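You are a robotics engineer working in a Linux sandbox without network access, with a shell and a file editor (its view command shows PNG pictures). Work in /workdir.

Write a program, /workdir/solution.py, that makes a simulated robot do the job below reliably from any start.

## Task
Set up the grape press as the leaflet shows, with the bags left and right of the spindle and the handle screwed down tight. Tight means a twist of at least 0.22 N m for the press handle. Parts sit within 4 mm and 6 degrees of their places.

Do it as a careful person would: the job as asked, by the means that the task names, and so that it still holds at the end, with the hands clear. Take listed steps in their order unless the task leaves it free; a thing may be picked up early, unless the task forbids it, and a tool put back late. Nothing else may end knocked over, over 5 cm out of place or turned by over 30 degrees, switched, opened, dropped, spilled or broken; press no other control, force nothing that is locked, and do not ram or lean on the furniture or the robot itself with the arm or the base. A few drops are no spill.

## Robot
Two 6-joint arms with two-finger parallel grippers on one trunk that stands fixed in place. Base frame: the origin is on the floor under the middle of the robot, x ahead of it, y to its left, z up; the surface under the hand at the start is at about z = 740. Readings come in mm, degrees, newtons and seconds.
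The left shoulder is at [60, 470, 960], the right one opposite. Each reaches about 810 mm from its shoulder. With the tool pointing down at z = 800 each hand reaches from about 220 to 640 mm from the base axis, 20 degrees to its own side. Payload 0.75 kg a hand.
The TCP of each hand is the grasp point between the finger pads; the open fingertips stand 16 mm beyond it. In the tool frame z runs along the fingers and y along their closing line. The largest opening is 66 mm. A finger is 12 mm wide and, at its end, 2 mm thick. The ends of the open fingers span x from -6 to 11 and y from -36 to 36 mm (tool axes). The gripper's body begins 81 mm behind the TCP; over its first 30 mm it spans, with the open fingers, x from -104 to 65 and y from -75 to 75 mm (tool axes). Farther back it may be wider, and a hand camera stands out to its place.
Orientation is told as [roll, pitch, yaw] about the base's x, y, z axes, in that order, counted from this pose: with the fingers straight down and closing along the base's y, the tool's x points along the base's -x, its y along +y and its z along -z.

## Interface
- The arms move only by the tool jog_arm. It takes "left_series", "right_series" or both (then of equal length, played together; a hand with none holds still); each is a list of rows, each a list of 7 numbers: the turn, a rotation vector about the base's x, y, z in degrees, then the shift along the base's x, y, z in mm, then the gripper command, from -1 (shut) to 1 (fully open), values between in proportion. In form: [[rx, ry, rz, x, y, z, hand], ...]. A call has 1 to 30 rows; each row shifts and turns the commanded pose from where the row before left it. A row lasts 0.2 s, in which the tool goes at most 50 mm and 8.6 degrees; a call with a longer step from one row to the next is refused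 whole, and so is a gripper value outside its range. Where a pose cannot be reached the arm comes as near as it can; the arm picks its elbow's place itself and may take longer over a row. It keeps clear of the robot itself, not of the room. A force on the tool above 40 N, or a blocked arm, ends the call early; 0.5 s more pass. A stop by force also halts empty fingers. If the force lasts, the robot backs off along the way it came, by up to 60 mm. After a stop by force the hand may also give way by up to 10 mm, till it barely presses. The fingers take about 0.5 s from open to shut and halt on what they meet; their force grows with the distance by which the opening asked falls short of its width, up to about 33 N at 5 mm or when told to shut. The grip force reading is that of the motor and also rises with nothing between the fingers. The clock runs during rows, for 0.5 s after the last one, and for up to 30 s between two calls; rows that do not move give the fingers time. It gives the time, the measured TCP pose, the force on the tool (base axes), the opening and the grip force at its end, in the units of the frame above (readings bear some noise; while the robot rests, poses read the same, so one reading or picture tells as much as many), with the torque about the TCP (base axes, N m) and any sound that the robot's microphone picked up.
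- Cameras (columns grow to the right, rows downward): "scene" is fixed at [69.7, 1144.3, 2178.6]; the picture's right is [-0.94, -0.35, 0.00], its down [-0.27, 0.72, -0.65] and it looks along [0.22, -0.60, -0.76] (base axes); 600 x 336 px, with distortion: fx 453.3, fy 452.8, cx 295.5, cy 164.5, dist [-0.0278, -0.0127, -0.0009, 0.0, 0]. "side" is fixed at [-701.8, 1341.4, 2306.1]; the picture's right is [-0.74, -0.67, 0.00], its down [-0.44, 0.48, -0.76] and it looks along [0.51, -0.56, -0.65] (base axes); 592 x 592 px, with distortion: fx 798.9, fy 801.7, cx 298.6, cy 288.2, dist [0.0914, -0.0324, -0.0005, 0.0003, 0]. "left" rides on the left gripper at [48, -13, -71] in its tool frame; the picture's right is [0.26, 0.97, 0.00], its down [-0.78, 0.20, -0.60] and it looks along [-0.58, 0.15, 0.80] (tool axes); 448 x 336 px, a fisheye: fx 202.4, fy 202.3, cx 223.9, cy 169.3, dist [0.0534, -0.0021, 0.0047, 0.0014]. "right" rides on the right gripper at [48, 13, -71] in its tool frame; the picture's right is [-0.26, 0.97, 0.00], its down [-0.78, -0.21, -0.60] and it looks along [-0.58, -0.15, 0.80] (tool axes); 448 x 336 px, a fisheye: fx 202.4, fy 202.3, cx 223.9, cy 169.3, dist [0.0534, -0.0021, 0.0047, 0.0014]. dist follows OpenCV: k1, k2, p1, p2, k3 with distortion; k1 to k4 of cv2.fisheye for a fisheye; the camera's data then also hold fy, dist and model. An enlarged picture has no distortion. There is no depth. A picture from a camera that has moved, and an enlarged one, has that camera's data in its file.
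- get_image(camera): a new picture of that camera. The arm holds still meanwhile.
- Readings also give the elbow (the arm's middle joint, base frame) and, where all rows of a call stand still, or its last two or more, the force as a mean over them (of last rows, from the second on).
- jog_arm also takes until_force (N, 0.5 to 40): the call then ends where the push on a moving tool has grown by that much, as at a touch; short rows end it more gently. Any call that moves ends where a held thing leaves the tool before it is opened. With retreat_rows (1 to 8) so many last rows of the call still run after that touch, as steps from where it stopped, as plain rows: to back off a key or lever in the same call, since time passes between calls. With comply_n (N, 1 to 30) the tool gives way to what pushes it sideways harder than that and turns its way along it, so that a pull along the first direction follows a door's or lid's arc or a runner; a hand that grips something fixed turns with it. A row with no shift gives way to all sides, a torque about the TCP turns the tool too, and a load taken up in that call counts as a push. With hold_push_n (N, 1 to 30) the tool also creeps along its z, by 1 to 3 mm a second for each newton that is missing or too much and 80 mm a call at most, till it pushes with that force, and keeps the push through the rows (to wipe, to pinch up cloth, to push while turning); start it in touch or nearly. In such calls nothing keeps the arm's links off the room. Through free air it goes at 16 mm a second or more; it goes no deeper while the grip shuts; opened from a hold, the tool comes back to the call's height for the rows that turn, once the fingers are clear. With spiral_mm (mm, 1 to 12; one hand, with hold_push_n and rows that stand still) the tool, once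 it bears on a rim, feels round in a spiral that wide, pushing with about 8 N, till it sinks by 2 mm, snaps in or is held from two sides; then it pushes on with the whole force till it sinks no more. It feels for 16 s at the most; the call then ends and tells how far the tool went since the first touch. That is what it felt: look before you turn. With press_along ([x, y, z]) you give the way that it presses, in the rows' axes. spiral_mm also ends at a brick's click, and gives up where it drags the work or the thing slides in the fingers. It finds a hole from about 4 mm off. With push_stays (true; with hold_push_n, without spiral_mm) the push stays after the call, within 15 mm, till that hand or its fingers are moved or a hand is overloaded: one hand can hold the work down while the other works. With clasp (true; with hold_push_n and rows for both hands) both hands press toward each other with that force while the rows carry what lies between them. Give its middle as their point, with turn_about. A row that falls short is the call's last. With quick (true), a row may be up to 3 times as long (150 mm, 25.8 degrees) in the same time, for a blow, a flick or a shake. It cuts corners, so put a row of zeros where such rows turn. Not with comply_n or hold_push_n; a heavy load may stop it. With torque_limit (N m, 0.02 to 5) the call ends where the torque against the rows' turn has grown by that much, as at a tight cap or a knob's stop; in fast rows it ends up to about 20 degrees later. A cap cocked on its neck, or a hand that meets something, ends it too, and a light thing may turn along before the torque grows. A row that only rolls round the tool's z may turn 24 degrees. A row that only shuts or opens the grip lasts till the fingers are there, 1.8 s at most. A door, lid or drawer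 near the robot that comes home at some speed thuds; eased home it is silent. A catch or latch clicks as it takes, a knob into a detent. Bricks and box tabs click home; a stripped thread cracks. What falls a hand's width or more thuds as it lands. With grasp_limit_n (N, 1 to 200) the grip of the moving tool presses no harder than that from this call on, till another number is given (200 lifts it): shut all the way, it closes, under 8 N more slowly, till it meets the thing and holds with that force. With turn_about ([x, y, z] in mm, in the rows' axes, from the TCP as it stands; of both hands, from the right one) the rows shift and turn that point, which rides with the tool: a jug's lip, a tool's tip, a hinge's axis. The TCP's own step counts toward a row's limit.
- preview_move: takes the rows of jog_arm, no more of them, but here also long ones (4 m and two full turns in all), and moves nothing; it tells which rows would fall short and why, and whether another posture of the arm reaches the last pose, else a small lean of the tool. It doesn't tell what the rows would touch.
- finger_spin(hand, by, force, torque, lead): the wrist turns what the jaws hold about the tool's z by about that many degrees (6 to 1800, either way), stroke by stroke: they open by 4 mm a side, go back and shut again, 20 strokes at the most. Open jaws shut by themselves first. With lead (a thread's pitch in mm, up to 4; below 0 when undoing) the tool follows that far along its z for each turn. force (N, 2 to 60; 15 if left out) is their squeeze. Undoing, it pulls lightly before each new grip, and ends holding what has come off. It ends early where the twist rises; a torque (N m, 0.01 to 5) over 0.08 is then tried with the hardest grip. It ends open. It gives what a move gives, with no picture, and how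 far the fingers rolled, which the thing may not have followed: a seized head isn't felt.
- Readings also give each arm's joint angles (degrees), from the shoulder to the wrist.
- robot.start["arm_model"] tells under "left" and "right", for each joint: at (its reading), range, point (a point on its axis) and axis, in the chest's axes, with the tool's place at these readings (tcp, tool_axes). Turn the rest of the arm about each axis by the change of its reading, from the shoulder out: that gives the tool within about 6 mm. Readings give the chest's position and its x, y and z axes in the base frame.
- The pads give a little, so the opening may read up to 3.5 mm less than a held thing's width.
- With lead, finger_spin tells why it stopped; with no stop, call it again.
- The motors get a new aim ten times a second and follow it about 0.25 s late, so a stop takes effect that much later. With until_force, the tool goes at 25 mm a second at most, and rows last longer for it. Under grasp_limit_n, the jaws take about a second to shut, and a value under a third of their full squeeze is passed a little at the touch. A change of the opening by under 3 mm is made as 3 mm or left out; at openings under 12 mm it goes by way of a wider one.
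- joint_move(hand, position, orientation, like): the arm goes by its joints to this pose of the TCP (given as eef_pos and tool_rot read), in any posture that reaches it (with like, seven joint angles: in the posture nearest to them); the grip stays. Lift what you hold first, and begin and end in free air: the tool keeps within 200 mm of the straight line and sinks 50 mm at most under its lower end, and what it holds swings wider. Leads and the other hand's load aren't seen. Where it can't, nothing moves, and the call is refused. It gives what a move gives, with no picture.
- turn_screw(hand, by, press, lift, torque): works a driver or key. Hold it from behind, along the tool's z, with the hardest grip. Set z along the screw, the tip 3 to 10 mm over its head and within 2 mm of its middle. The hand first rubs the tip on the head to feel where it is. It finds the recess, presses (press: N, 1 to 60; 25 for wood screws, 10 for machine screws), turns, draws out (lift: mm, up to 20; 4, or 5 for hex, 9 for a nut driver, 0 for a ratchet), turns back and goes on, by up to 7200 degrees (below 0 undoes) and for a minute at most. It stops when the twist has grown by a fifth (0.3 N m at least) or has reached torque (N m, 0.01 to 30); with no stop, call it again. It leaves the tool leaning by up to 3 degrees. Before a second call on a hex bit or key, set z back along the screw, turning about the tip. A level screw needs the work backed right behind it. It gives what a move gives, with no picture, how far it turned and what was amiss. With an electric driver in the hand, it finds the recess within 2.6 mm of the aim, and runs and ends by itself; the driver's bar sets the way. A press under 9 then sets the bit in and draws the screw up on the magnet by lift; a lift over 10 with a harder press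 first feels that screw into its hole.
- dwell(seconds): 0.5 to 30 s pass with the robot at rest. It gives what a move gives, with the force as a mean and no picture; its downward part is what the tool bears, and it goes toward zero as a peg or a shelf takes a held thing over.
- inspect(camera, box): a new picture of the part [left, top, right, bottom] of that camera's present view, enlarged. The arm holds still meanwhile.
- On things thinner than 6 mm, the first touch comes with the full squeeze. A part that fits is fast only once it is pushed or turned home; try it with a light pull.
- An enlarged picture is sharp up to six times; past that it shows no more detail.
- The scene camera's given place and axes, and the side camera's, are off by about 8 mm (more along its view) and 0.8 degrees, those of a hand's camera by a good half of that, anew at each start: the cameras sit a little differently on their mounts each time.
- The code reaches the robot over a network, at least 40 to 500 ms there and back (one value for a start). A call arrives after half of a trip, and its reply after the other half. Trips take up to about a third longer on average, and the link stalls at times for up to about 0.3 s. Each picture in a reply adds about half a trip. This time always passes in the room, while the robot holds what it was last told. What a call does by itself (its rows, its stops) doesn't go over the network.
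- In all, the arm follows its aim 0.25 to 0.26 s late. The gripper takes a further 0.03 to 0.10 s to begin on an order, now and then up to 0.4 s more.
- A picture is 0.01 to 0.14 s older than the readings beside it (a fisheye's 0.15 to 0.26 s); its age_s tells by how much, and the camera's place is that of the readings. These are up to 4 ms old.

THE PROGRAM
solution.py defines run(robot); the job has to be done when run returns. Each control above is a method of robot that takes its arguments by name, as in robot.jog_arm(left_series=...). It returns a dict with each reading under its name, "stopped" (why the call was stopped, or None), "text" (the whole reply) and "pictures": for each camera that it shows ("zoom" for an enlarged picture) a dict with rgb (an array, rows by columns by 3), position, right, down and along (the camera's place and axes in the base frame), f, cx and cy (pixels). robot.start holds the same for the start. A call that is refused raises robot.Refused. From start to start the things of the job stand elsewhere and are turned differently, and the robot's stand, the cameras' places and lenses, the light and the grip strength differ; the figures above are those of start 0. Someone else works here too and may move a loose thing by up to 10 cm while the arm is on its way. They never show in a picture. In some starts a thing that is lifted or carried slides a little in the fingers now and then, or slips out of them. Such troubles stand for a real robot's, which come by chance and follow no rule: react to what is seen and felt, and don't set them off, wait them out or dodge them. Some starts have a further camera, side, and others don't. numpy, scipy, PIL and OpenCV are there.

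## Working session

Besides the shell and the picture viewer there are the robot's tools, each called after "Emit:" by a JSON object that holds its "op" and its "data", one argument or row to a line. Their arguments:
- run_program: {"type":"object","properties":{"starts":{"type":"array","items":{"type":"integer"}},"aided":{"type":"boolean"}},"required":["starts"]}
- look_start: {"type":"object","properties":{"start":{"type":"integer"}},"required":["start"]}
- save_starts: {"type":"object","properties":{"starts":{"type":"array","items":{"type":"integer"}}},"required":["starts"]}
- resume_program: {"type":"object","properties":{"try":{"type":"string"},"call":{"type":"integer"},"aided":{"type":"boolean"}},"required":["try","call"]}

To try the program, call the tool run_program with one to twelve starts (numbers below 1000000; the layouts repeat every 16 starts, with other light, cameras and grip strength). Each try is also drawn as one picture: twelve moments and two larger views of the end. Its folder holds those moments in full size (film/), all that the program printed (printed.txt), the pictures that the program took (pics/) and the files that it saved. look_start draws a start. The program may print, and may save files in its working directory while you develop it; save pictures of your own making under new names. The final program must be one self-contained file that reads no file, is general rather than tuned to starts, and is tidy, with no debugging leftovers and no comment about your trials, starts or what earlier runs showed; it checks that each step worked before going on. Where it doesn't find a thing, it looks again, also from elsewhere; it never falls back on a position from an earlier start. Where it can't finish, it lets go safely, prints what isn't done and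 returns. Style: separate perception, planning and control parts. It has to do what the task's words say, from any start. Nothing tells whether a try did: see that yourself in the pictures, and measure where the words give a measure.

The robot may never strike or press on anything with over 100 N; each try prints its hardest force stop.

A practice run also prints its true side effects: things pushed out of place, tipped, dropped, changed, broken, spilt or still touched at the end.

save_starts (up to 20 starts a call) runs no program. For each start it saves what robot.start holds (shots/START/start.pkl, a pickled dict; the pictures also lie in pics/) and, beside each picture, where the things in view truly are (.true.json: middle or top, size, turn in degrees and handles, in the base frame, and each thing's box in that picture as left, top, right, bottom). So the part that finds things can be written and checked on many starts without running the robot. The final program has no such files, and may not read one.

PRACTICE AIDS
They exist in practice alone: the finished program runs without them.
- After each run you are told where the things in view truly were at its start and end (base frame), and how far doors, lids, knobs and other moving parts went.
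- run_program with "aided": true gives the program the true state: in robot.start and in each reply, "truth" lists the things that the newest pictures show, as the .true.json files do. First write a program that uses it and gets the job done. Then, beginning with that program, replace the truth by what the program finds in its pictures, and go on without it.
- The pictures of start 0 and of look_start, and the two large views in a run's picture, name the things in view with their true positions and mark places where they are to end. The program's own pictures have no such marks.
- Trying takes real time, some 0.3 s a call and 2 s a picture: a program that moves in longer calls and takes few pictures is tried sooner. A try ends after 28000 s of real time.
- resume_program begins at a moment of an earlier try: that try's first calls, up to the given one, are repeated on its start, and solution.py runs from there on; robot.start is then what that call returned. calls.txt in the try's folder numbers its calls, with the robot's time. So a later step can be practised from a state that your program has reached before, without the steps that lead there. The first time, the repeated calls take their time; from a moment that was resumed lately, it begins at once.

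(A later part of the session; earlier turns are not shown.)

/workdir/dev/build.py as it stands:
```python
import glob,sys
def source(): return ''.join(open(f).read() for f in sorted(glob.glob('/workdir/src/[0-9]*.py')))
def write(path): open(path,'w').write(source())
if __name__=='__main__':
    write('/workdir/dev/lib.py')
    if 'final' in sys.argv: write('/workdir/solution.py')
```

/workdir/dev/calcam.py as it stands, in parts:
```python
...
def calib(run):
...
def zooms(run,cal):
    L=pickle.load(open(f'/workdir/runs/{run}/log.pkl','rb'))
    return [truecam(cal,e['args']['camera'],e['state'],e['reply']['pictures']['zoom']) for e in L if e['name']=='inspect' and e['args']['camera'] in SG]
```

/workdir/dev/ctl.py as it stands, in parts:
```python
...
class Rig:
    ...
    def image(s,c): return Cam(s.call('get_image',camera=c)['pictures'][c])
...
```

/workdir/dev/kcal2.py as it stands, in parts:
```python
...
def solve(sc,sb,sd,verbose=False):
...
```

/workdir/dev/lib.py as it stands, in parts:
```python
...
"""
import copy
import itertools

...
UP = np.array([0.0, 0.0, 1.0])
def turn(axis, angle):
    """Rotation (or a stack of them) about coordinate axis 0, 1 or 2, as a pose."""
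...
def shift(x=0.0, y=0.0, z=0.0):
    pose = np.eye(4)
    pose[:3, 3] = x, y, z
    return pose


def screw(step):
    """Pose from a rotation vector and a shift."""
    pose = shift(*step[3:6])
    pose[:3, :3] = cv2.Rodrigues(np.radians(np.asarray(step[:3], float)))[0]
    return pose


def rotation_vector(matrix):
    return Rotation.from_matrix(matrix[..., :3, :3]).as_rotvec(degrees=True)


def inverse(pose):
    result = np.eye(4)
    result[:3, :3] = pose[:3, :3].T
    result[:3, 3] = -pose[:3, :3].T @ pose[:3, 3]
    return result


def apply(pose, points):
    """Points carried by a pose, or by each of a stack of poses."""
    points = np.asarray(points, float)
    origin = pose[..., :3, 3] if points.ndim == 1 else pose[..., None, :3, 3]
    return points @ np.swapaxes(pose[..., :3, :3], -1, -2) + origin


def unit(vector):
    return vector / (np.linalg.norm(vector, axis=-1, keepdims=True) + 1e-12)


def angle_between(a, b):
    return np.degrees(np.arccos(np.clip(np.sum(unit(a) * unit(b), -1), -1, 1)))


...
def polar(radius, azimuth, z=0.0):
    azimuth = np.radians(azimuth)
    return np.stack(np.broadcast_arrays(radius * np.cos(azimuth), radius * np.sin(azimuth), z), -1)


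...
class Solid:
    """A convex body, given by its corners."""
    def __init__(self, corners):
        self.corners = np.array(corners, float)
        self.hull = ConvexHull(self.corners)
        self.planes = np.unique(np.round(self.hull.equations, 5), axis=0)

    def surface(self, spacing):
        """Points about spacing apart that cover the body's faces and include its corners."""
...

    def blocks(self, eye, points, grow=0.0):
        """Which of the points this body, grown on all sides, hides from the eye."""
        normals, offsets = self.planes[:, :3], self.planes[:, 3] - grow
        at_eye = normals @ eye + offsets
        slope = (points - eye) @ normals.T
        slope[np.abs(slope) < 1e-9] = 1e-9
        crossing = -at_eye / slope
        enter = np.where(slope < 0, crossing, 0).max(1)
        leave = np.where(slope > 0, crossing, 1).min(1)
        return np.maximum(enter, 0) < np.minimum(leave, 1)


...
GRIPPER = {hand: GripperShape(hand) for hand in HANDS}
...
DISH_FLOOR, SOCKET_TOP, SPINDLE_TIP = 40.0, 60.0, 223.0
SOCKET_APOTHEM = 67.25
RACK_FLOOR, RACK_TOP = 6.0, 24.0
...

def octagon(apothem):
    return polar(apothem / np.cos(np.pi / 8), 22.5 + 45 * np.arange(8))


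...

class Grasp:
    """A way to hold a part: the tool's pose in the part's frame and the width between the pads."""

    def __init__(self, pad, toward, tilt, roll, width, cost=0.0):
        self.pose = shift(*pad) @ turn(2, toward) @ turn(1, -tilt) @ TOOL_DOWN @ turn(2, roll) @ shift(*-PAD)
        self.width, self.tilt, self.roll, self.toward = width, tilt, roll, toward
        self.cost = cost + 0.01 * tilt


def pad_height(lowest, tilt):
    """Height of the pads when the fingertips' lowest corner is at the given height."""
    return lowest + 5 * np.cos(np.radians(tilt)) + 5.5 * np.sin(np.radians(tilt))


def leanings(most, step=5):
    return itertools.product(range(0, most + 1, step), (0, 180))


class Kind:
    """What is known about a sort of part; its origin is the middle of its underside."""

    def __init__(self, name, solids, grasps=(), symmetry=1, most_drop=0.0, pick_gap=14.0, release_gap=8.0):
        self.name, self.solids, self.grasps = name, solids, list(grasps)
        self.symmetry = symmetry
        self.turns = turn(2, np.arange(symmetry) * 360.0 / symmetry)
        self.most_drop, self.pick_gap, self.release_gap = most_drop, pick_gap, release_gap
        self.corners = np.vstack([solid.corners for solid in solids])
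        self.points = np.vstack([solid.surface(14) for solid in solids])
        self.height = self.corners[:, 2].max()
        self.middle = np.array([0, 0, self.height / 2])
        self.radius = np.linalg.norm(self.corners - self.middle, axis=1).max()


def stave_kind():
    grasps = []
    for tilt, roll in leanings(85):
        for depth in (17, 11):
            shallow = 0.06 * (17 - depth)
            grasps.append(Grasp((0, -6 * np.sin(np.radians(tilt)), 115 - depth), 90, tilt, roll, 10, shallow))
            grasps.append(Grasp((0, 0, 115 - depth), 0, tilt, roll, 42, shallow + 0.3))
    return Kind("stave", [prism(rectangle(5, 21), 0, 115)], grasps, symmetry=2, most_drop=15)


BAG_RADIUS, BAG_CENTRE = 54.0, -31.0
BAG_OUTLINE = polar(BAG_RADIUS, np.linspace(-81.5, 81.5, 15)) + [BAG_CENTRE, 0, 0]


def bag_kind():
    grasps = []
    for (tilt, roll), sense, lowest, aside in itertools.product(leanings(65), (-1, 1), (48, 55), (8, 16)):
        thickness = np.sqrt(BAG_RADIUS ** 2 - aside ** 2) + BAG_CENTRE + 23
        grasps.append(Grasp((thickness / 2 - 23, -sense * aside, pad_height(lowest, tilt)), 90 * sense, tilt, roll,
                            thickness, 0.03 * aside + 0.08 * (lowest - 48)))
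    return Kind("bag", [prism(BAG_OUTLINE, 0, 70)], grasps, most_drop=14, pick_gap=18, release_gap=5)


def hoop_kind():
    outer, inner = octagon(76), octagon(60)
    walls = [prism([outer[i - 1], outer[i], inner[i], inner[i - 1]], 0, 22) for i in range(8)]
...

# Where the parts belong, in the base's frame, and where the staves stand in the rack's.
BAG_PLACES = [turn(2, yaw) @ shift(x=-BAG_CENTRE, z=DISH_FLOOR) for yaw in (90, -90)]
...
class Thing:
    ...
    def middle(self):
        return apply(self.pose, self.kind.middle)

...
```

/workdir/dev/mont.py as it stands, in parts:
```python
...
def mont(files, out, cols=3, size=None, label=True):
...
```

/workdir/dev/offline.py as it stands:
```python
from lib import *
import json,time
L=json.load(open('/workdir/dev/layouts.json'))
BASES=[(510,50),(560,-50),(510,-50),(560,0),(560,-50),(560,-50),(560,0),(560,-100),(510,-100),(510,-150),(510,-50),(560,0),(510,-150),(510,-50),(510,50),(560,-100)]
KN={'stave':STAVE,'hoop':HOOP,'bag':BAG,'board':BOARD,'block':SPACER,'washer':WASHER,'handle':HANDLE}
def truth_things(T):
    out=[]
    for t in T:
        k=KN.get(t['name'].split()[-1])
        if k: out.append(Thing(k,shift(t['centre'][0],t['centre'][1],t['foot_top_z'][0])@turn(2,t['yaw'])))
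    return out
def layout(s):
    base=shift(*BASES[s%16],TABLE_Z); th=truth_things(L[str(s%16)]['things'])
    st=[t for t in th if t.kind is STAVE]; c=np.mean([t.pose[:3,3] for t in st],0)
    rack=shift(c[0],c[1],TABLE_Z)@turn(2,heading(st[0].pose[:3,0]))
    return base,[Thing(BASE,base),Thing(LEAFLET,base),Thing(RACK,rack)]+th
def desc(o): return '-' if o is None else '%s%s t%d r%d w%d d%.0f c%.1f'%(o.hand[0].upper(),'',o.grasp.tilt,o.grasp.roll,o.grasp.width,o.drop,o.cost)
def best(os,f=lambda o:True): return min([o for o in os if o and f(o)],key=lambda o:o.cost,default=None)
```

```bash
cd /workdir
python3 - <<'E'
s=open('/workdir/src/10_geometry.py').read()
s=s.replace('''        self.planes = np.unique(np.round(self.hull.equations, 5), axis=0)
''','''        self.planes = np.unique(np.round(self.hull.equations, 4), axis=0)
        self.centre = (self.corners.min(0) + self.corners.max(0)) / 2
        self.radius = np.linalg.norm(self.corners - self.centre, axis=1).max()
''')
s=s[:s.index('    def blocks(')]+'''    def blocks(self, eye, points, grow):
        """Which of the points this body, grown on all sides, hides from the eye."""
        sight = points - eye
        nearest = np.clip(sight @ (self.centre - eye) / (sight ** 2).sum(1), 0, 1)
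        hidden = np.linalg.norm(eye + nearest[:, None] * sight - self.centre, axis=1) < self.radius + 2 * abs(grow)
        slope = sight[hidden] @ self.planes[:, :3].T
        slope[np.abs(slope) < 1e-9] = 1e-9
        crossing = (grow - self.planes @ np.append(eye, 1)) / slope
        enter = np.where(slope < 0, crossing, 0).max(1, initial=0)
        leave = np.where(slope > 0, crossing, 1).min(1, initial=1)
        hidden[hidden] = enter < leave
        return hidden


def box(x, y, z):
    return Solid(list(itertools.product(x, y, z)))


def circle(radius, z=0.0, sides=48):
    return polar(radius, np.arange(sides) * 360 / sides, z)


def octagon(apothem, z=0.0):
    return polar(apothem / np.cos(np.pi / 8), 22.5 + 45 * np.arange(8), z)


def rectangle(half_x, half_y, z=0.0):
    return np.array([[half_x, -half_y, z], [half_x, half_y, z], [-half_x, half_y, z], [-half_x, -half_y, z]], float)


def loft(*outlines):
    return Solid(np.vstack(outlines))


def disc(radius, low, high, bevel):
    return loft(circle(radius - bevel, low), circle(radius, low + bevel),
                circle(radius, high - bevel), circle(radius - bevel, high))


def edge_samples(starts, ends, faces, crease, spacing):
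    """Rows of point, direction, the normals of the two faces that meet there, and a crease flag."""
    lengths = np.linalg.norm(ends - starts, axis=1)
    along = np.arange(spacing / 2, lengths.sum(), spacing)
    index = np.searchsorted(np.cumsum(lengths), along)
    direction = unit(ends - starts)[index]
    points = ends[index] - direction * (np.cumsum(lengths)[index] - along)[:, None]
    return np.c_[points, direction, faces[index].reshape(-1, 6), crease[index]]


def solid_edges(solid, spacing, creases=True):
    """Edges of a body. Gentle ones count only where they form its outline."""
    hull = solid.hull
    facet, corner = np.nonzero(hull.neighbors > np.arange(len(hull.neighbors))[:, None])
    faces = hull.equations[np.c_[facet, hull.neighbors[facet, corner]], :3]
    ends = solid.corners[hull.simplices[facet[:, None], (corner[:, None] + [1, 2]) % 3]]
    bend = angle_between(faces[:, 0], faces[:, 1])
    real = bend > 0.5
    return edge_samples(ends[real, 0], ends[real, 1], faces[real], (bend[real] > 35) & creases, spacing)


def rim_edges(outline, spacing, facing=UP):
    """A closed line drawn on a face, such as the mouth of a bore."""
    count = len(outline)
    return edge_samples(outline, np.roll(outline, -1, 0), np.tile(facing, (count, 2, 1)), np.ones(count), spacing)


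def placed_edges(edges, pose):
    vectors = edges[:, 3:12].reshape(-1, 3, 3) @ pose[:3, :3].T
    return np.c_[apply(pose, edges[:, :3]), vectors.reshape(-1, 9), edges[:, 12]]
'''
open('/workdir/src/10_geometry.py','w').write(s)

s=open('/workdir/src/30_parts.py').read()
a=s.index('def octagon'); b=s.index('class Grasp')
s=s[:a]+s[b:]
a=s.index('class Kind'); b=s.index('# Where the parts belong')
s=s[:a]+'''class Kind:
    """What is known about a sort of part; its origin is the middle of its underside."""

    def __init__(self, name, solids, edges=(), grasps=(), symmetry=1, most_drop=0.0, pick_gap=14.0, release_gap=8.0):
        self.name, self.solids, self.grasps = name, solids, list(grasps)
        self.edges = np.vstack([np.empty((0, 13)), *edges])
        self.symmetry = symmetry
        self.turns = turn(2, np.arange(symmetry) * 360.0 / symmetry)
        self.most_drop, self.pick_gap, self.release_gap = most_drop, pick_gap, release_gap
        self.corners = np.vstack([solid.corners for solid in solids])
        self.height = self.corners[:, 2].max()
        self.middle = np.array([0, 0, self.height / 2])
        self.radius = np.linalg.norm(self.corners - self.middle, axis=1).max()

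    @functools.cached_property
    def points(self):
        points = np.vstack([solid.surface(12) for solid in self.solids])
        return points[np.unique(np.floor(points / 10), axis=0, return_index=True)[1]]


def stave_kind():
    body = loft(rectangle(3.5, 19.5, 0), rectangle(5, 21, 1.5), rectangle(5, 21, 113.5), rectangle(3.5, 19.5, 115))
    grasps = []
    for tilt, roll in leanings(85):
        for depth in (17, 11):
            shallow = 0.06 * (17 - depth)
            grasps.append(Grasp((0, -6 * np.sin(np.radians(tilt)), 115 - depth), 90, tilt, roll, 10, shallow))
            grasps.append(Grasp((0, 0, 115 - depth), 0, tilt, roll, 42, shallow + 0.3))
        if tilt >= 70:
            grasps.append(Grasp((-2, 0, 106), 0, tilt, roll, 42, 1.0))
    return Kind("stave", [body], [solid_edges(body, 2)], grasps, symmetry=2, most_drop=15)


BAG_RADIUS, BAG_CENTRE = 54.0, -31.0


def bag_outline(inset, z):
    half_angle = np.degrees(np.arccos((8 + inset) / (BAG_RADIUS - inset)))
    return polar(BAG_RADIUS - inset, np.linspace(-half_angle, half_angle, 25), z) + [BAG_CENTRE, 0, 0]


def bag_kind():
    body = loft(*(bag_outline(inset, z) for inset, z in ((3, 0), (0, 3), (0, 67), (3, 70))))
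    grasps = []
    for (tilt, roll), sense, lowest, aside in itertools.product(leanings(65), (-1, 1), (48, 55), (8, 16)):
        thickness = np.sqrt(BAG_RADIUS ** 2 - aside ** 2) + BAG_CENTRE + 23
        grasps.append(Grasp((thickness / 2 - 23, -sense * aside, pad_height(lowest, tilt)), 90 * sense, tilt, roll,
                            thickness, 0.03 * aside + 0.08 * (lowest - 48)))
    return Kind("bag", [body], [solid_edges(body, 2.5, creases=False)], grasps,
                most_drop=14, pick_gap=18, release_gap=5)


def hoop_kind():
    walls = [loft(*(octagon(apothem, z)[[i - 1, i]] for apothem, z in ((76, 0), (73, 0), (76, 22), (60, 22), (60, 19))))
             for i in range(8)]
    edges = [solid_edges(loft(octagon(76, 0), octagon(76, 22)), 3), rim_edges(octagon(60, 22), 3)]
    grasps = [Grasp((68, 0, pad_height(3, tilt)), 90 * sense, tilt, roll, 16)
              for (tilt, roll), sense in itertools.product(leanings(60), (-1, 1))]
    return Kind("hoop", walls, edges, grasps, symmetry=8, most_drop=6, pick_gap=18)


def round_kind(name, layers, mouth, lowest, most_drop):
    """A part turned about its bore, from (radius, bottom, top, bevel) layers; it is held by the top one."""
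    solids = [disc(*layer) for layer in layers]
    radius, _, top, _ = layers[-1]
    edges = [solid_edges(solid, layers[0][0] / 18) for solid in solids] + [rim_edges(circle(mouth, top), 1.5)]
    grasps = [Grasp((0, 0, pad_height(lowest, tilt)), 0, tilt, roll, 2 * radius) for tilt, roll in leanings(60)]
    return Kind(name, solids, edges, grasps, symmetry=24, most_drop=most_drop)


def handle_kind():
    along_x = shift(z=18) @ turn(1, 90)
    arms = [Solid(apply(along_x, np.vstack([circle(5.5, sense * end, 24) for end in (15, 58)]))) for sense in (-1, 1)]
    ball = np.vstack([circle(9 * np.cos(slope), 9 * np.sin(slope), 16) for slope in np.linspace(-1.35, 1.35, 8)])
    solids = [disc(16, 0, 24, 0.8), *arms, *(Solid(ball + [sense * 64, 0, 18]) for sense in (-1, 1))]
    edges = [solid_edges(solid, 1.5, creases=solid is solids[0]) for solid in solids] + [rim_edges(circle(7, 24), 1.5)]
    grasps = [Grasp((0, 0, pad_height(5, tilt)), 0, tilt, roll, 32) for tilt, roll in leanings(60)]
    return Kind("handle", solids, edges, grasps, symmetry=2)


def base_kind():
    dish = loft(circle(102, 38, 90), circle(105.7, 56, 90))
    spindle = loft(circle(6, DISH_FLOOR, 24), circle(6, SPINDLE_TIP - 6, 24), circle(4, SPINDLE_TIP, 24))
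    spout = loft(*(np.array([[-95, -27, z], [-95, 27, z], [-129, -14, z], [-129, 14, z]]) for z in (36, 56)))
    socket = np.vstack([rim_edges(rectangle(6.88 + wall, 22.89 + wall, SOCKET_TOP), 4) for wall in (-1.4, 1.4)])
    sockets = [placed_edges(socket, turn(2, 45 * i) @ shift(x=SOCKET_APOTHEM)) for i in range(8)]
    rim = solid_edges(dish, 4, creases=False)
    rim = rim[(rim[:, 0] > -95) & (np.abs(rim[:, 5]) < 0.5)]
    collar = loft(octagon(75.5, DISH_FLOOR), octagon(75.5, SOCKET_TOP - 0.5))
    return Kind("base", [dish, collar, spout, spindle], [rim, solid_edges(spindle, 4, creases=False), *sockets])


def rack_kind():
    plate = loft(rectangle(96, 76, 0), rectangle(96, 76, RACK_TOP))
    return Kind("rack", [plate], [solid_edges(plate, 4)], symmetry=2)


STAVE, BAG, HOOP, HANDLE = stave_kind(), bag_kind(), hoop_kind(), handle_kind()
BOARD = round_kind("board", [(57, 0, 12, 0.8), (20, 12, 30, 0.8)], mouth=7.5, lowest=15, most_drop=30)
SPACER = round_kind("spacer", [(26, 0, 24, 1)], mouth=9, lowest=5, most_drop=20)
WASHER = round_kind("washer", [(21, 0, 9, 0.8)], mouth=8.5, lowest=1, most_drop=10)
BASE, RACK = base_kind(), rack_kind()
LEAFLET = Kind("leaflet", [box((190, 450), (-290, 290), (0, 60)), box((210, 450), (-290, 290), (0, 330))])

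'''+s[b:]
open('/workdir/src/30_parts.py','w').write(s)
s=open('/workdir/src/10_geometry.py').read().replace("import copy\nimport itertools","import functools\nimport itertools")
open('/workdir/src/10_geometry.py','w').write(s)
E
cat > src/40_perception.py <<'E'


# ======================================================================================
# Perception
# ======================================================================================

class View:
    """A picture, the pose of the camera that took it, and the solids known to be in its way."""

    def __init__(self, picture, pose, screens=()):
        self.rgb, self.pose, self.screens = picture["rgb"], pose, list(screens)
        self.focal = np.array([picture["f"], picture.get("fy", picture["f"])])
        self.centre = np.array([picture["cx"], picture["cy"]])
        self.fisheye = np.array(picture["dist"][:4]) if picture.get("model") == "fisheye" else None
        self.size = np.array(self.rgb.shape[1::-1])

    @property
    def eye(self):
        return self.pose[:3, 3]

    def bend(self, angle):
        return angle * np.polyval(np.append(self.fisheye[::-1], 1), angle ** 2)

    def project(self, points):
        local = (points - self.eye) @ self.pose[:3, :3]
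        if self.fisheye is None:
            scale = 1 / np.maximum(local[..., 2], 1e-3)
        else:
            radius = np.hypot(local[..., 0], local[..., 1]) + 1e-9
            scale = self.bend(np.minimum(np.arctan2(radius, local[..., 2]), 1.6)) / radius
        return local[..., :2] * scale[..., None] * self.focal + self.centre

    def rays(self, pixels):
        flat = (np.asarray(pixels, float) - self.centre) / self.focal
        radius = np.linalg.norm(flat, axis=-1, keepdims=True) + 1e-9
        table = np.linspace(0, 1.5, 300)
        angle = np.arctan(radius) if self.fisheye is None else np.interp(radius, self.bend(table), table)
        return np.concatenate([flat / radius * np.sin(angle), np.cos(angle)], -1) @ self.pose[:3, :3].T

    def on_level(self, pixels, z):
        rays = self.rays(pixels)
        return self.eye + rays * (z - self.eye[2]) / np.minimum(rays[..., 2:], -1e-3)

    def frames(self, pixels, border=3):
        return ((pixels >= border) & (pixels <= self.size - 1 - border)).all(-1)

    @functools.cached_property
    def smooth(self):
        return cv2.GaussianBlur(self.rgb.astype(np.float32), (0, 0), 0.8)

    @functools.cached_property
    def edge_maps(self):
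        """Edge strength and direction (as a vector of doubled angle), ever more blurred."""
        gx, gy = (contrast(cv2.Sobel(self.smooth, -1, *order) / 4, self.smooth) for order in ((1, 0), (0, 1)))
        field = np.dstack([(gx * gx - gy * gy).sum(2), 2 * (gx * gy).sum(2)])
        energy = (gx * gx + gy * gy).sum(2)
        floor = 0.04 ** 2 + 4 * np.median(energy) + 0.7 * cv2.GaussianBlur(energy, (0, 0), 1.5)
        field /= (energy + floor)[..., None]
        return {blur: cv2.GaussianBlur(field, (0, 0), blur) for blur in (1, 2, 4, 8)}


def contrast(change, colour):
    """A colour change relative to the brightness, with changes of hue counted double."""
    tone = unit(colour + 10)
    lighter = np.sum(change * tone, -1, keepdims=True) * tone
    return (2 * change - lighter) / (np.linalg.norm(colour, axis=-1, keepdims=True) + 40)


def sample(image, pixels):
    grid = pixels.reshape(len(pixels), -1, 2).astype(np.float32)
    values = cv2.remap(image, grid, None, cv2.INTER_LINEAR, borderMode=cv2.BORDER_REPLICATE)
    return values.reshape(pixels.shape[:-1] + image.shape[2:])


def hidden(eye, points, screens, grow):
    result = np.zeros(len(points), bool)
    for solid, pose in screens:
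        back = inverse(pose)
        result |= solid.blocks(apply(back, eye), apply(back, points), grow)
    return result


def facing_edges(kind, pose, eye):
    """The edges of a part that show from the eye if nothing else is in the way."""
    edges = placed_edges(kind.edges, pose)
    front = np.einsum("nfk,nk->nf", edges[:, 6:12].reshape(-1, 2, 3), eye - edges[:, :3]) > 0
    edges = edges[(front[:, 0] != front[:, 1]) | (front.all(1) & (edges[:, 12] > 0))]
    if len(kind.solids) > 1:
        edges = edges[~hidden(eye, edges[:, :3], [(solid, pose) for solid in kind.solids], -0.3)]
    return edges


class Trace:
    """A part's visible edges in one view, and how they move there with the part's freedoms."""

    def __init__(self, view, kind, pose, frame, spread, most=500):
        edges = facing_edges(kind, pose, view.eye)
        edges = edges[view.frames(view.project(edges[:, :3]))]
        edges = edges[~hidden(view.eye, edges[:, :3], view.screens, 2.0)]
        edges = edges[::max(1, len(edges) // most)]
        self.view, self.points = view, edges[:, :3]
        self.pixels = view.project(self.points)
        self.tangents = unit(view.project(self.points + 0.1 * edges[:, 3:6]) - self.pixels)
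        self.normals = self.tangents[:, ::-1] * [-1, 1]
        nudges = frame @ np.array([screw(1e-2 * step) for step in np.diag(spread)]) @ inverse(frame)
        self.motion = (view.project(apply(nudges, self.points)) - self.pixels) / 1e-2
        self.across = np.einsum("knc,nc->nk", self.motion, self.normals)

    def support(self, guesses, blur, stride):
        """How well the picture's edges agree with each guess."""
        pixels = self.pixels[::stride] + np.tensordot(guesses, self.motion[:, ::stride], 1)
        nx, ny = self.normals[::stride].T
        field = sample(self.view.edge_maps[blur], pixels)
        return field[..., 0] @ (nx * nx - ny * ny) + field[..., 1] @ (2 * nx * ny)

    def nearest_edges(self, reach):
        """For each point the offset across it to the best edge nearby, and that edge's strength."""
        steps = np.arange(-reach - 1, reach + 1.1, 0.5)
        grid = (self.pixels[:, None, None] + self.normals[:, None, None] * steps[:, None, None]
                + self.tangents[:, None, None] * np.arange(-3, 3.1, 1.5)[:, None])
        colours = sample(self.view.smooth, grid).mean(2)
        strength = np.linalg.norm(contrast(colours[:, 2:] - colours[:, :-2], colours.mean(1, keepdims=True)), axis=-1)
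        before, peak, after = strength[:, :-2], strength[:, 1:-1], strength[:, 2:]
        steps = steps[2:-2]
        merit = np.where((peak >= before) & (peak >= after), np.sqrt(peak) / (1 + (steps / reach) ** 2), 0)
        best = np.arange(len(merit)), merit.argmax(1)
        fine = 0.25 * (before[best] - after[best]) / np.minimum(before[best] - 2 * peak[best] + after[best], -1e-9)
        return steps[best[1]] + np.clip(fine, -0.5, 0.5), peak[best] * (merit[best] > 0)


class Fit:
    """A measured pose, the share and number of edge points found where it puts them, and its doubt."""

    def __init__(self, pose, share=0.0, count=0, doubt=np.full(6, np.inf)):
        self.pose, self.share, self.count, self.doubt = pose, share, count, doubt


def search_pose(traces, rng, swarm=1200):
    """The best-supported guess, in units of the spread, by a swarm that closes in on it."""
    across = np.vstack([trace.across for trace in traces])
    stiffness = across.T @ across / len(across)
    stride = max(1, len(across) // 200)
    guesses = rng.normal(size=(swarm, 6)) * rng.choice([0.5, 1.2], (swarm, 1))
    blurs = [blur for blur in (8, 4, 4, 2, 2, 1, 1) if blur <= max(2, np.sqrt(np.trace(stiffness)) / 2)]
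    for blur in blurs:
        support = sum(trace.support(guesses, blur, stride) for trace in traces)
        merit = support / max(support.max(), 1e-6) - 0.012 * (guesses ** 2).sum(1)
        elite = guesses[np.argsort(-merit)[:swarm // 20]]
        scatter = np.linalg.cholesky(np.linalg.inv(4 * np.eye(6) + 3 * stiffness / blur ** 2))
        guesses = np.vstack([elite, np.repeat(elite, 19, 0) + rng.normal(size=(19 * len(elite), 6)) @ scatter.T])
    return guesses[0]


def fit_pose(kind, pose, views, spread, frame=None):
    """Match a part's edges to the views. Spread: the prior turns and shifts in the frame's axes."""
    frame = pose @ shift(*kind.middle) if frame is None else frame
    spread, x = np.array(spread, float), np.zeros(6)

    def current():
        return frame @ screw(x * spread) @ inverse(frame) @ pose

    def traces():
        found = [Trace(view, kind, current(), frame @ shift(*(x * spread)[3:]), spread) for view in views]
        return [trace for trace in found if len(trace.points) >= 12]

    for reach in (None, 3, 2, 1.5):
        seen = traces()
        if not seen:
            return Fit(pose)
        if reach is None:
            x = search_pose(seen, np.random.default_rng(0))
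            continue
        offsets, strengths = map(np.concatenate, zip(*(trace.nearest_edges(reach) for trace in seen)))
        across, step = np.vstack([trace.across for trace in seen]), np.zeros(6)
        trust = strengths ** 2 / (strengths ** 2 + 0.025 ** 2)
        for _ in range(4):
            weights = trust / (1 + ((offsets - across @ step) / (reach / 3)) ** 2) / 1.5 ** 2
            information = across.T @ (across * weights[:, None]) + np.eye(6)
            step = np.linalg.solve(information, across.T @ (weights * offsets) - x)
        x = x + step
    good = (np.abs(offsets - across @ step) < 1.0) & (strengths > 0.015)
    return Fit(current(), good.mean(), good.sum(), np.sqrt(np.diag(np.linalg.inv(information))) * spread)
E
python3 dev/build.py; cat > dev/vis.py <<'E'
from lib import *
def overlay(view,items,scale=2,col=(0,255,0)):
    im=cv2.resize(view.rgb[:,:,::-1],None,fx=scale,fy=scale,interpolation=cv2.INTER_CUBIC)
    for kind,pose in items:
        t=Trace(view,kind,pose,pose,np.ones(6),2000)
        for u in np.round((t.pixels+.5)*scale-.5).astype(int): im[u[1],u[0]]=col; im[u[1]+1,u[0]]=col; im[u[1],u[0]+1]=col
    return im
def cam2view(c):
    P=np.eye(4); P[:3,:3]=c.R; P[:3,3]=c.p; return View(c.d,P)
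def pp(T): return str(np.round(T[:3,3],1))+str(np.round(rotation_vector(T),1))
E
cd dev; python3 - <<'E'
from vis import *
from offline import *
import calcam,time
from mont import mont
cal=calcam.calib('004_start1'); print(cal['base'])
Z=calcam.zooms('005_start1',cal)
base,W=layout(1); ims=[]
for i,c in enumerate(Z):
    v=cam2view(c); T=np.eye(4); T[:3,3],T[:3,:3]=c.tool
    cen=v.rays(v.size/2)
    t=min([t for t in W if t.kind not in (BASE,LEAFLET,RACK)],key=lambda t:angle_between(t.middle()-v.eye,cen))
    v.screens=GRIPPER['left'].solids(T,66)[:2]+[s for o in W if o is not t and o.kind is not LEAFLET for s in o.solids()]
    t0=time.time(); f=fit_pose(t.kind,t.pose,[v],[.5,.5,3,4,4,2])
    print(i,t.kind.name,round(f.share,2),f.count,pp(shift(*-t.pose[:3,3])@f.pose@inverse(shift(*-t.pose[:3,3])@t.pose)),np.round(f.doubt,2),round(time.time()-t0,2))
    ims.append(overlay(v,[(t.kind,f.pose)],2))
mont([ims[i] for i in (0,1,2,3)],'/workdir/view/a.png',2)
mont([ims[i] for i in (4,6,9,11)],'/workdir/view/b.png',2)
mont([ims[i] for i in (12,15,18,19)],'/workdir/view/c.png',2)
E
```

```text
[559.52 -50.9  800.     0.  ]
0 bag 0.46 72 [-2.1 -0.4 -5.2][ 0.1 -0.5 -0.4] [0.37 0.34 0.34 0.23 0.21 0.54] 0.07
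1 bag 0.59 73 [-1.8 -2.2 -4.2][-0.1 -0.2 -0.5] [0.42 0.45 0.45 0.52 0.43 0.69] 0.06
2 bag 0.57 89 [-4.6 -1.3 -4.4][-0.1 -0.  -0.7] [0.37 0.31 0.22 0.13 0.63 0.38] 0.07
3 bag 0.53 81 [ 0.   0.3 -5.3][-0.3 -0.  -0.1] [0.4  0.35 0.22 0.14 1.09 0.5 ] 0.07
4 board 0.55 210 [-7.2 -1.3  1.6][-0.1 -0.5  0. ] [0.14 0.12 1.59 0.17 0.38 0.24] 0.12
5 board 0.71 249 [-3.6 -1.   2.6][-0.1 -0.4 -0.1] [0.19 0.19 1.16 0.06 0.06 0.17] 0.09
6 hoop 0.65 231 [-0.9 -0.3 -0. ][-0.3 -0.2 -0. ] [0.12 0.12 0.17 0.32 0.11 0.21] 0.1
7 hoop 0.56 187 [-1.8 -0.4  0.3][-0.1 -0.1 -0.1] [0.19 0.2  0.18 0.16 0.11 0.29] 0.09
8 board 0.63 253 [-4.1 -1.   2. ][ 0.  -0.8 -0.8] [0.17 0.18 1.22 0.08 0.12 0.26] 0.08
9 handle 0.44 163 [-2.2 -1.   3.3][-0.1 -0.   0.8] [0.44 0.43 0.24 0.14 0.24 0.54] 0.09
10 handle 0.44 168 [-1.6 -2.1  0.8][ 0.  -0.   0.6] [0.4  0.35 0.39 0.21 0.4  0.41] 0.08
11 handle 0.34 87 [-3.  -1.5  3.8][ 0.2  0.4 -1. ] [0.24 0.32 0.3  0.09 0.15 0.28] 0.09
12 washer 0.87 256 [-4.1 -0.9  1.1][0.2 0.1 0.1] [0.14 0.14 1.24 0.03 0.21 0.17] 0.08
13 washer 0.81 253 [-3.6 -1.4  2. ][ 0.1  0.1 -0.6] [0.22 0.24 1.   0.02 0.06 0.13] 0.08
14 spacer 0.71 231 [-3.6 -0.9  3.3][ 0.1  0.1 -0.3] [0.18 0.18 1.64 0.24 0.29 0.35] 0.08
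15 spacer 0.81 241 [-2.8  0.5  3.1][0.  0.1 1.3] [0.15 0.15 1.58 0.05 0.26 0.2 ] 0.08
16 spacer 0.73 246 [-2.4  0.2  2.9][0.  0.  1.4] [0.16 0.18 1.14 0.04 0.06 0.15] 0.08
17 spacer 0.77 265 [-3.1 -1.2  3.9][-0.   0.   0.3] [0.18 0.18 1.27 0.09 0.11 0.25] 0.1
18 stave 0.97 189 [-2.5 -0.8  1.5][0.  0.  0.5] [0.37 0.23 0.26 0.58 1.2  0.82] 0.07
19 stave 0.95 214 [-3.4 -1.5  2.7][-0.1  0.1  0.4] [0.12 0.36 0.37 0.48 0.13 0.32] 0.07
20 handle 0.74 293 [-2.7 -1.7  0.8][-0.1 -0.   0.3] [0.47 0.42 0.27 0.91 0.56 1.44] 0.09
21 handle 0.54 214 [-1.6 -1.9 -0.6][0.  0.  0.8] [0.49 0.47 0.4  0.97 0.66 1.6 ] 0.09
22 handle 0.09 35 [ 7.7 -6.5  1.4][ 0.1 -0.  -6.6] [0.5  0.49 0.88 1.24 0.89 1.83] 0.08
23 stave 0.0 0 [0. 0. 0.][0. 0. 0.] [inf inf inf inf inf inf] 0.0
24 stave 0.0 0 [0. 0. 0.][0. 0. 0.] [inf inf inf inf inf inf] 0.0
25 stave 0.0 0 [0. 0. 0.][0. 0. 0.] [inf inf inf inf inf inf] 0.0
26 stave 0.0 0 [0. 0. 0.][0. 0. 0.] [inf inf inf inf inf inf] 0.0
```

View /workdir/view/a.png

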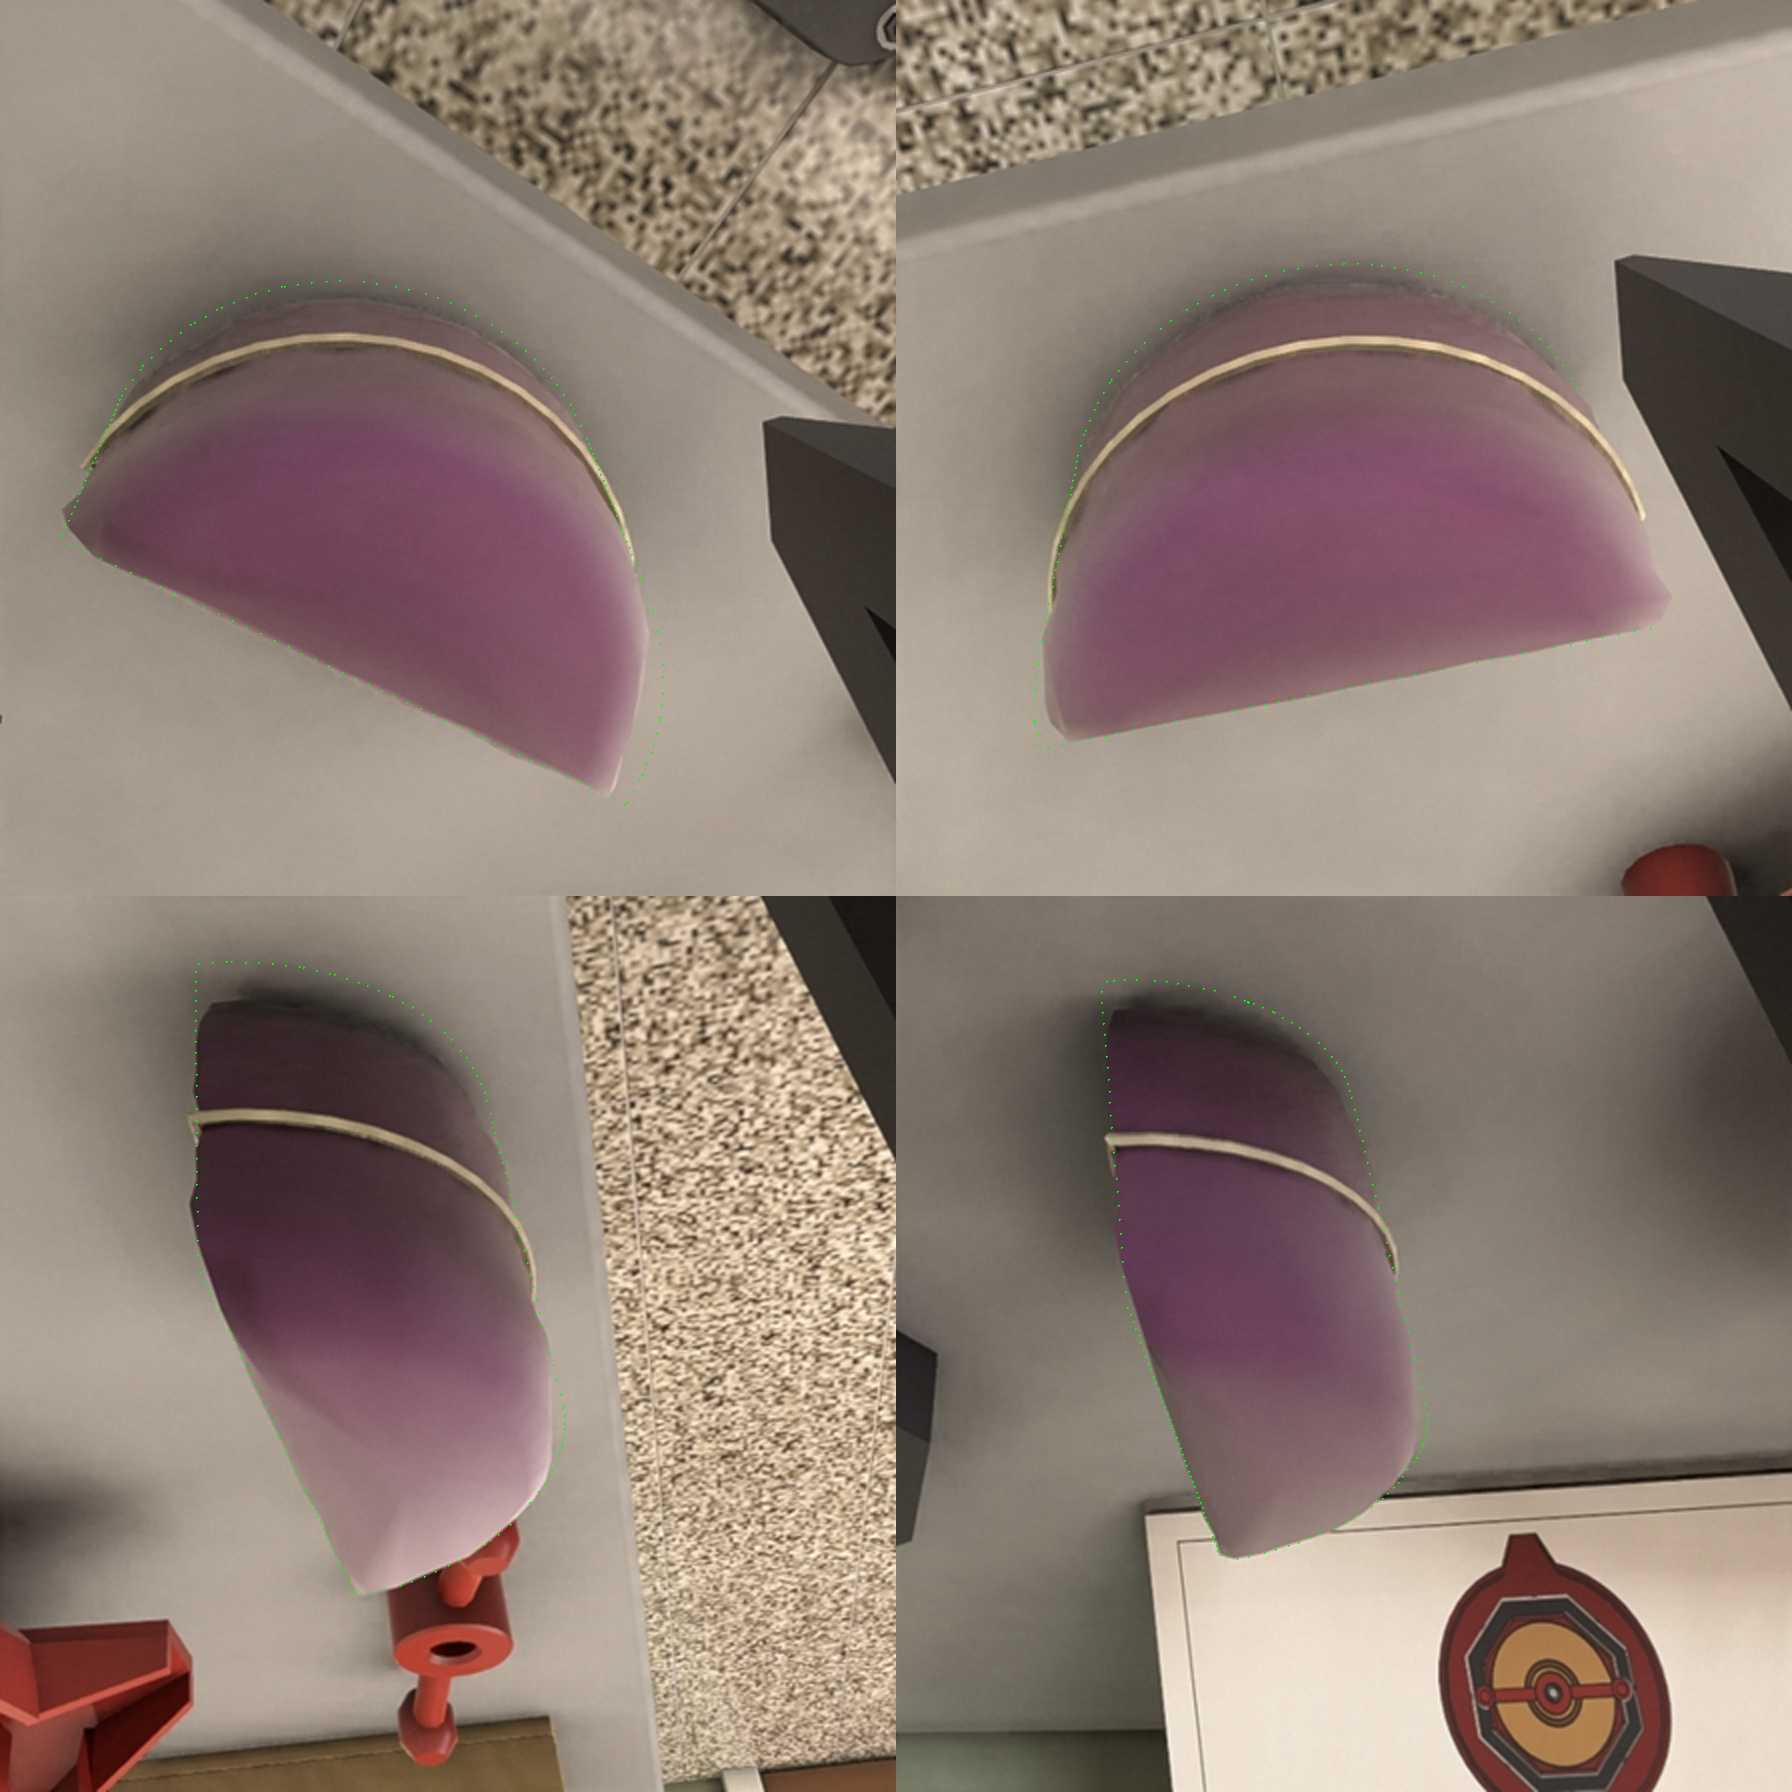

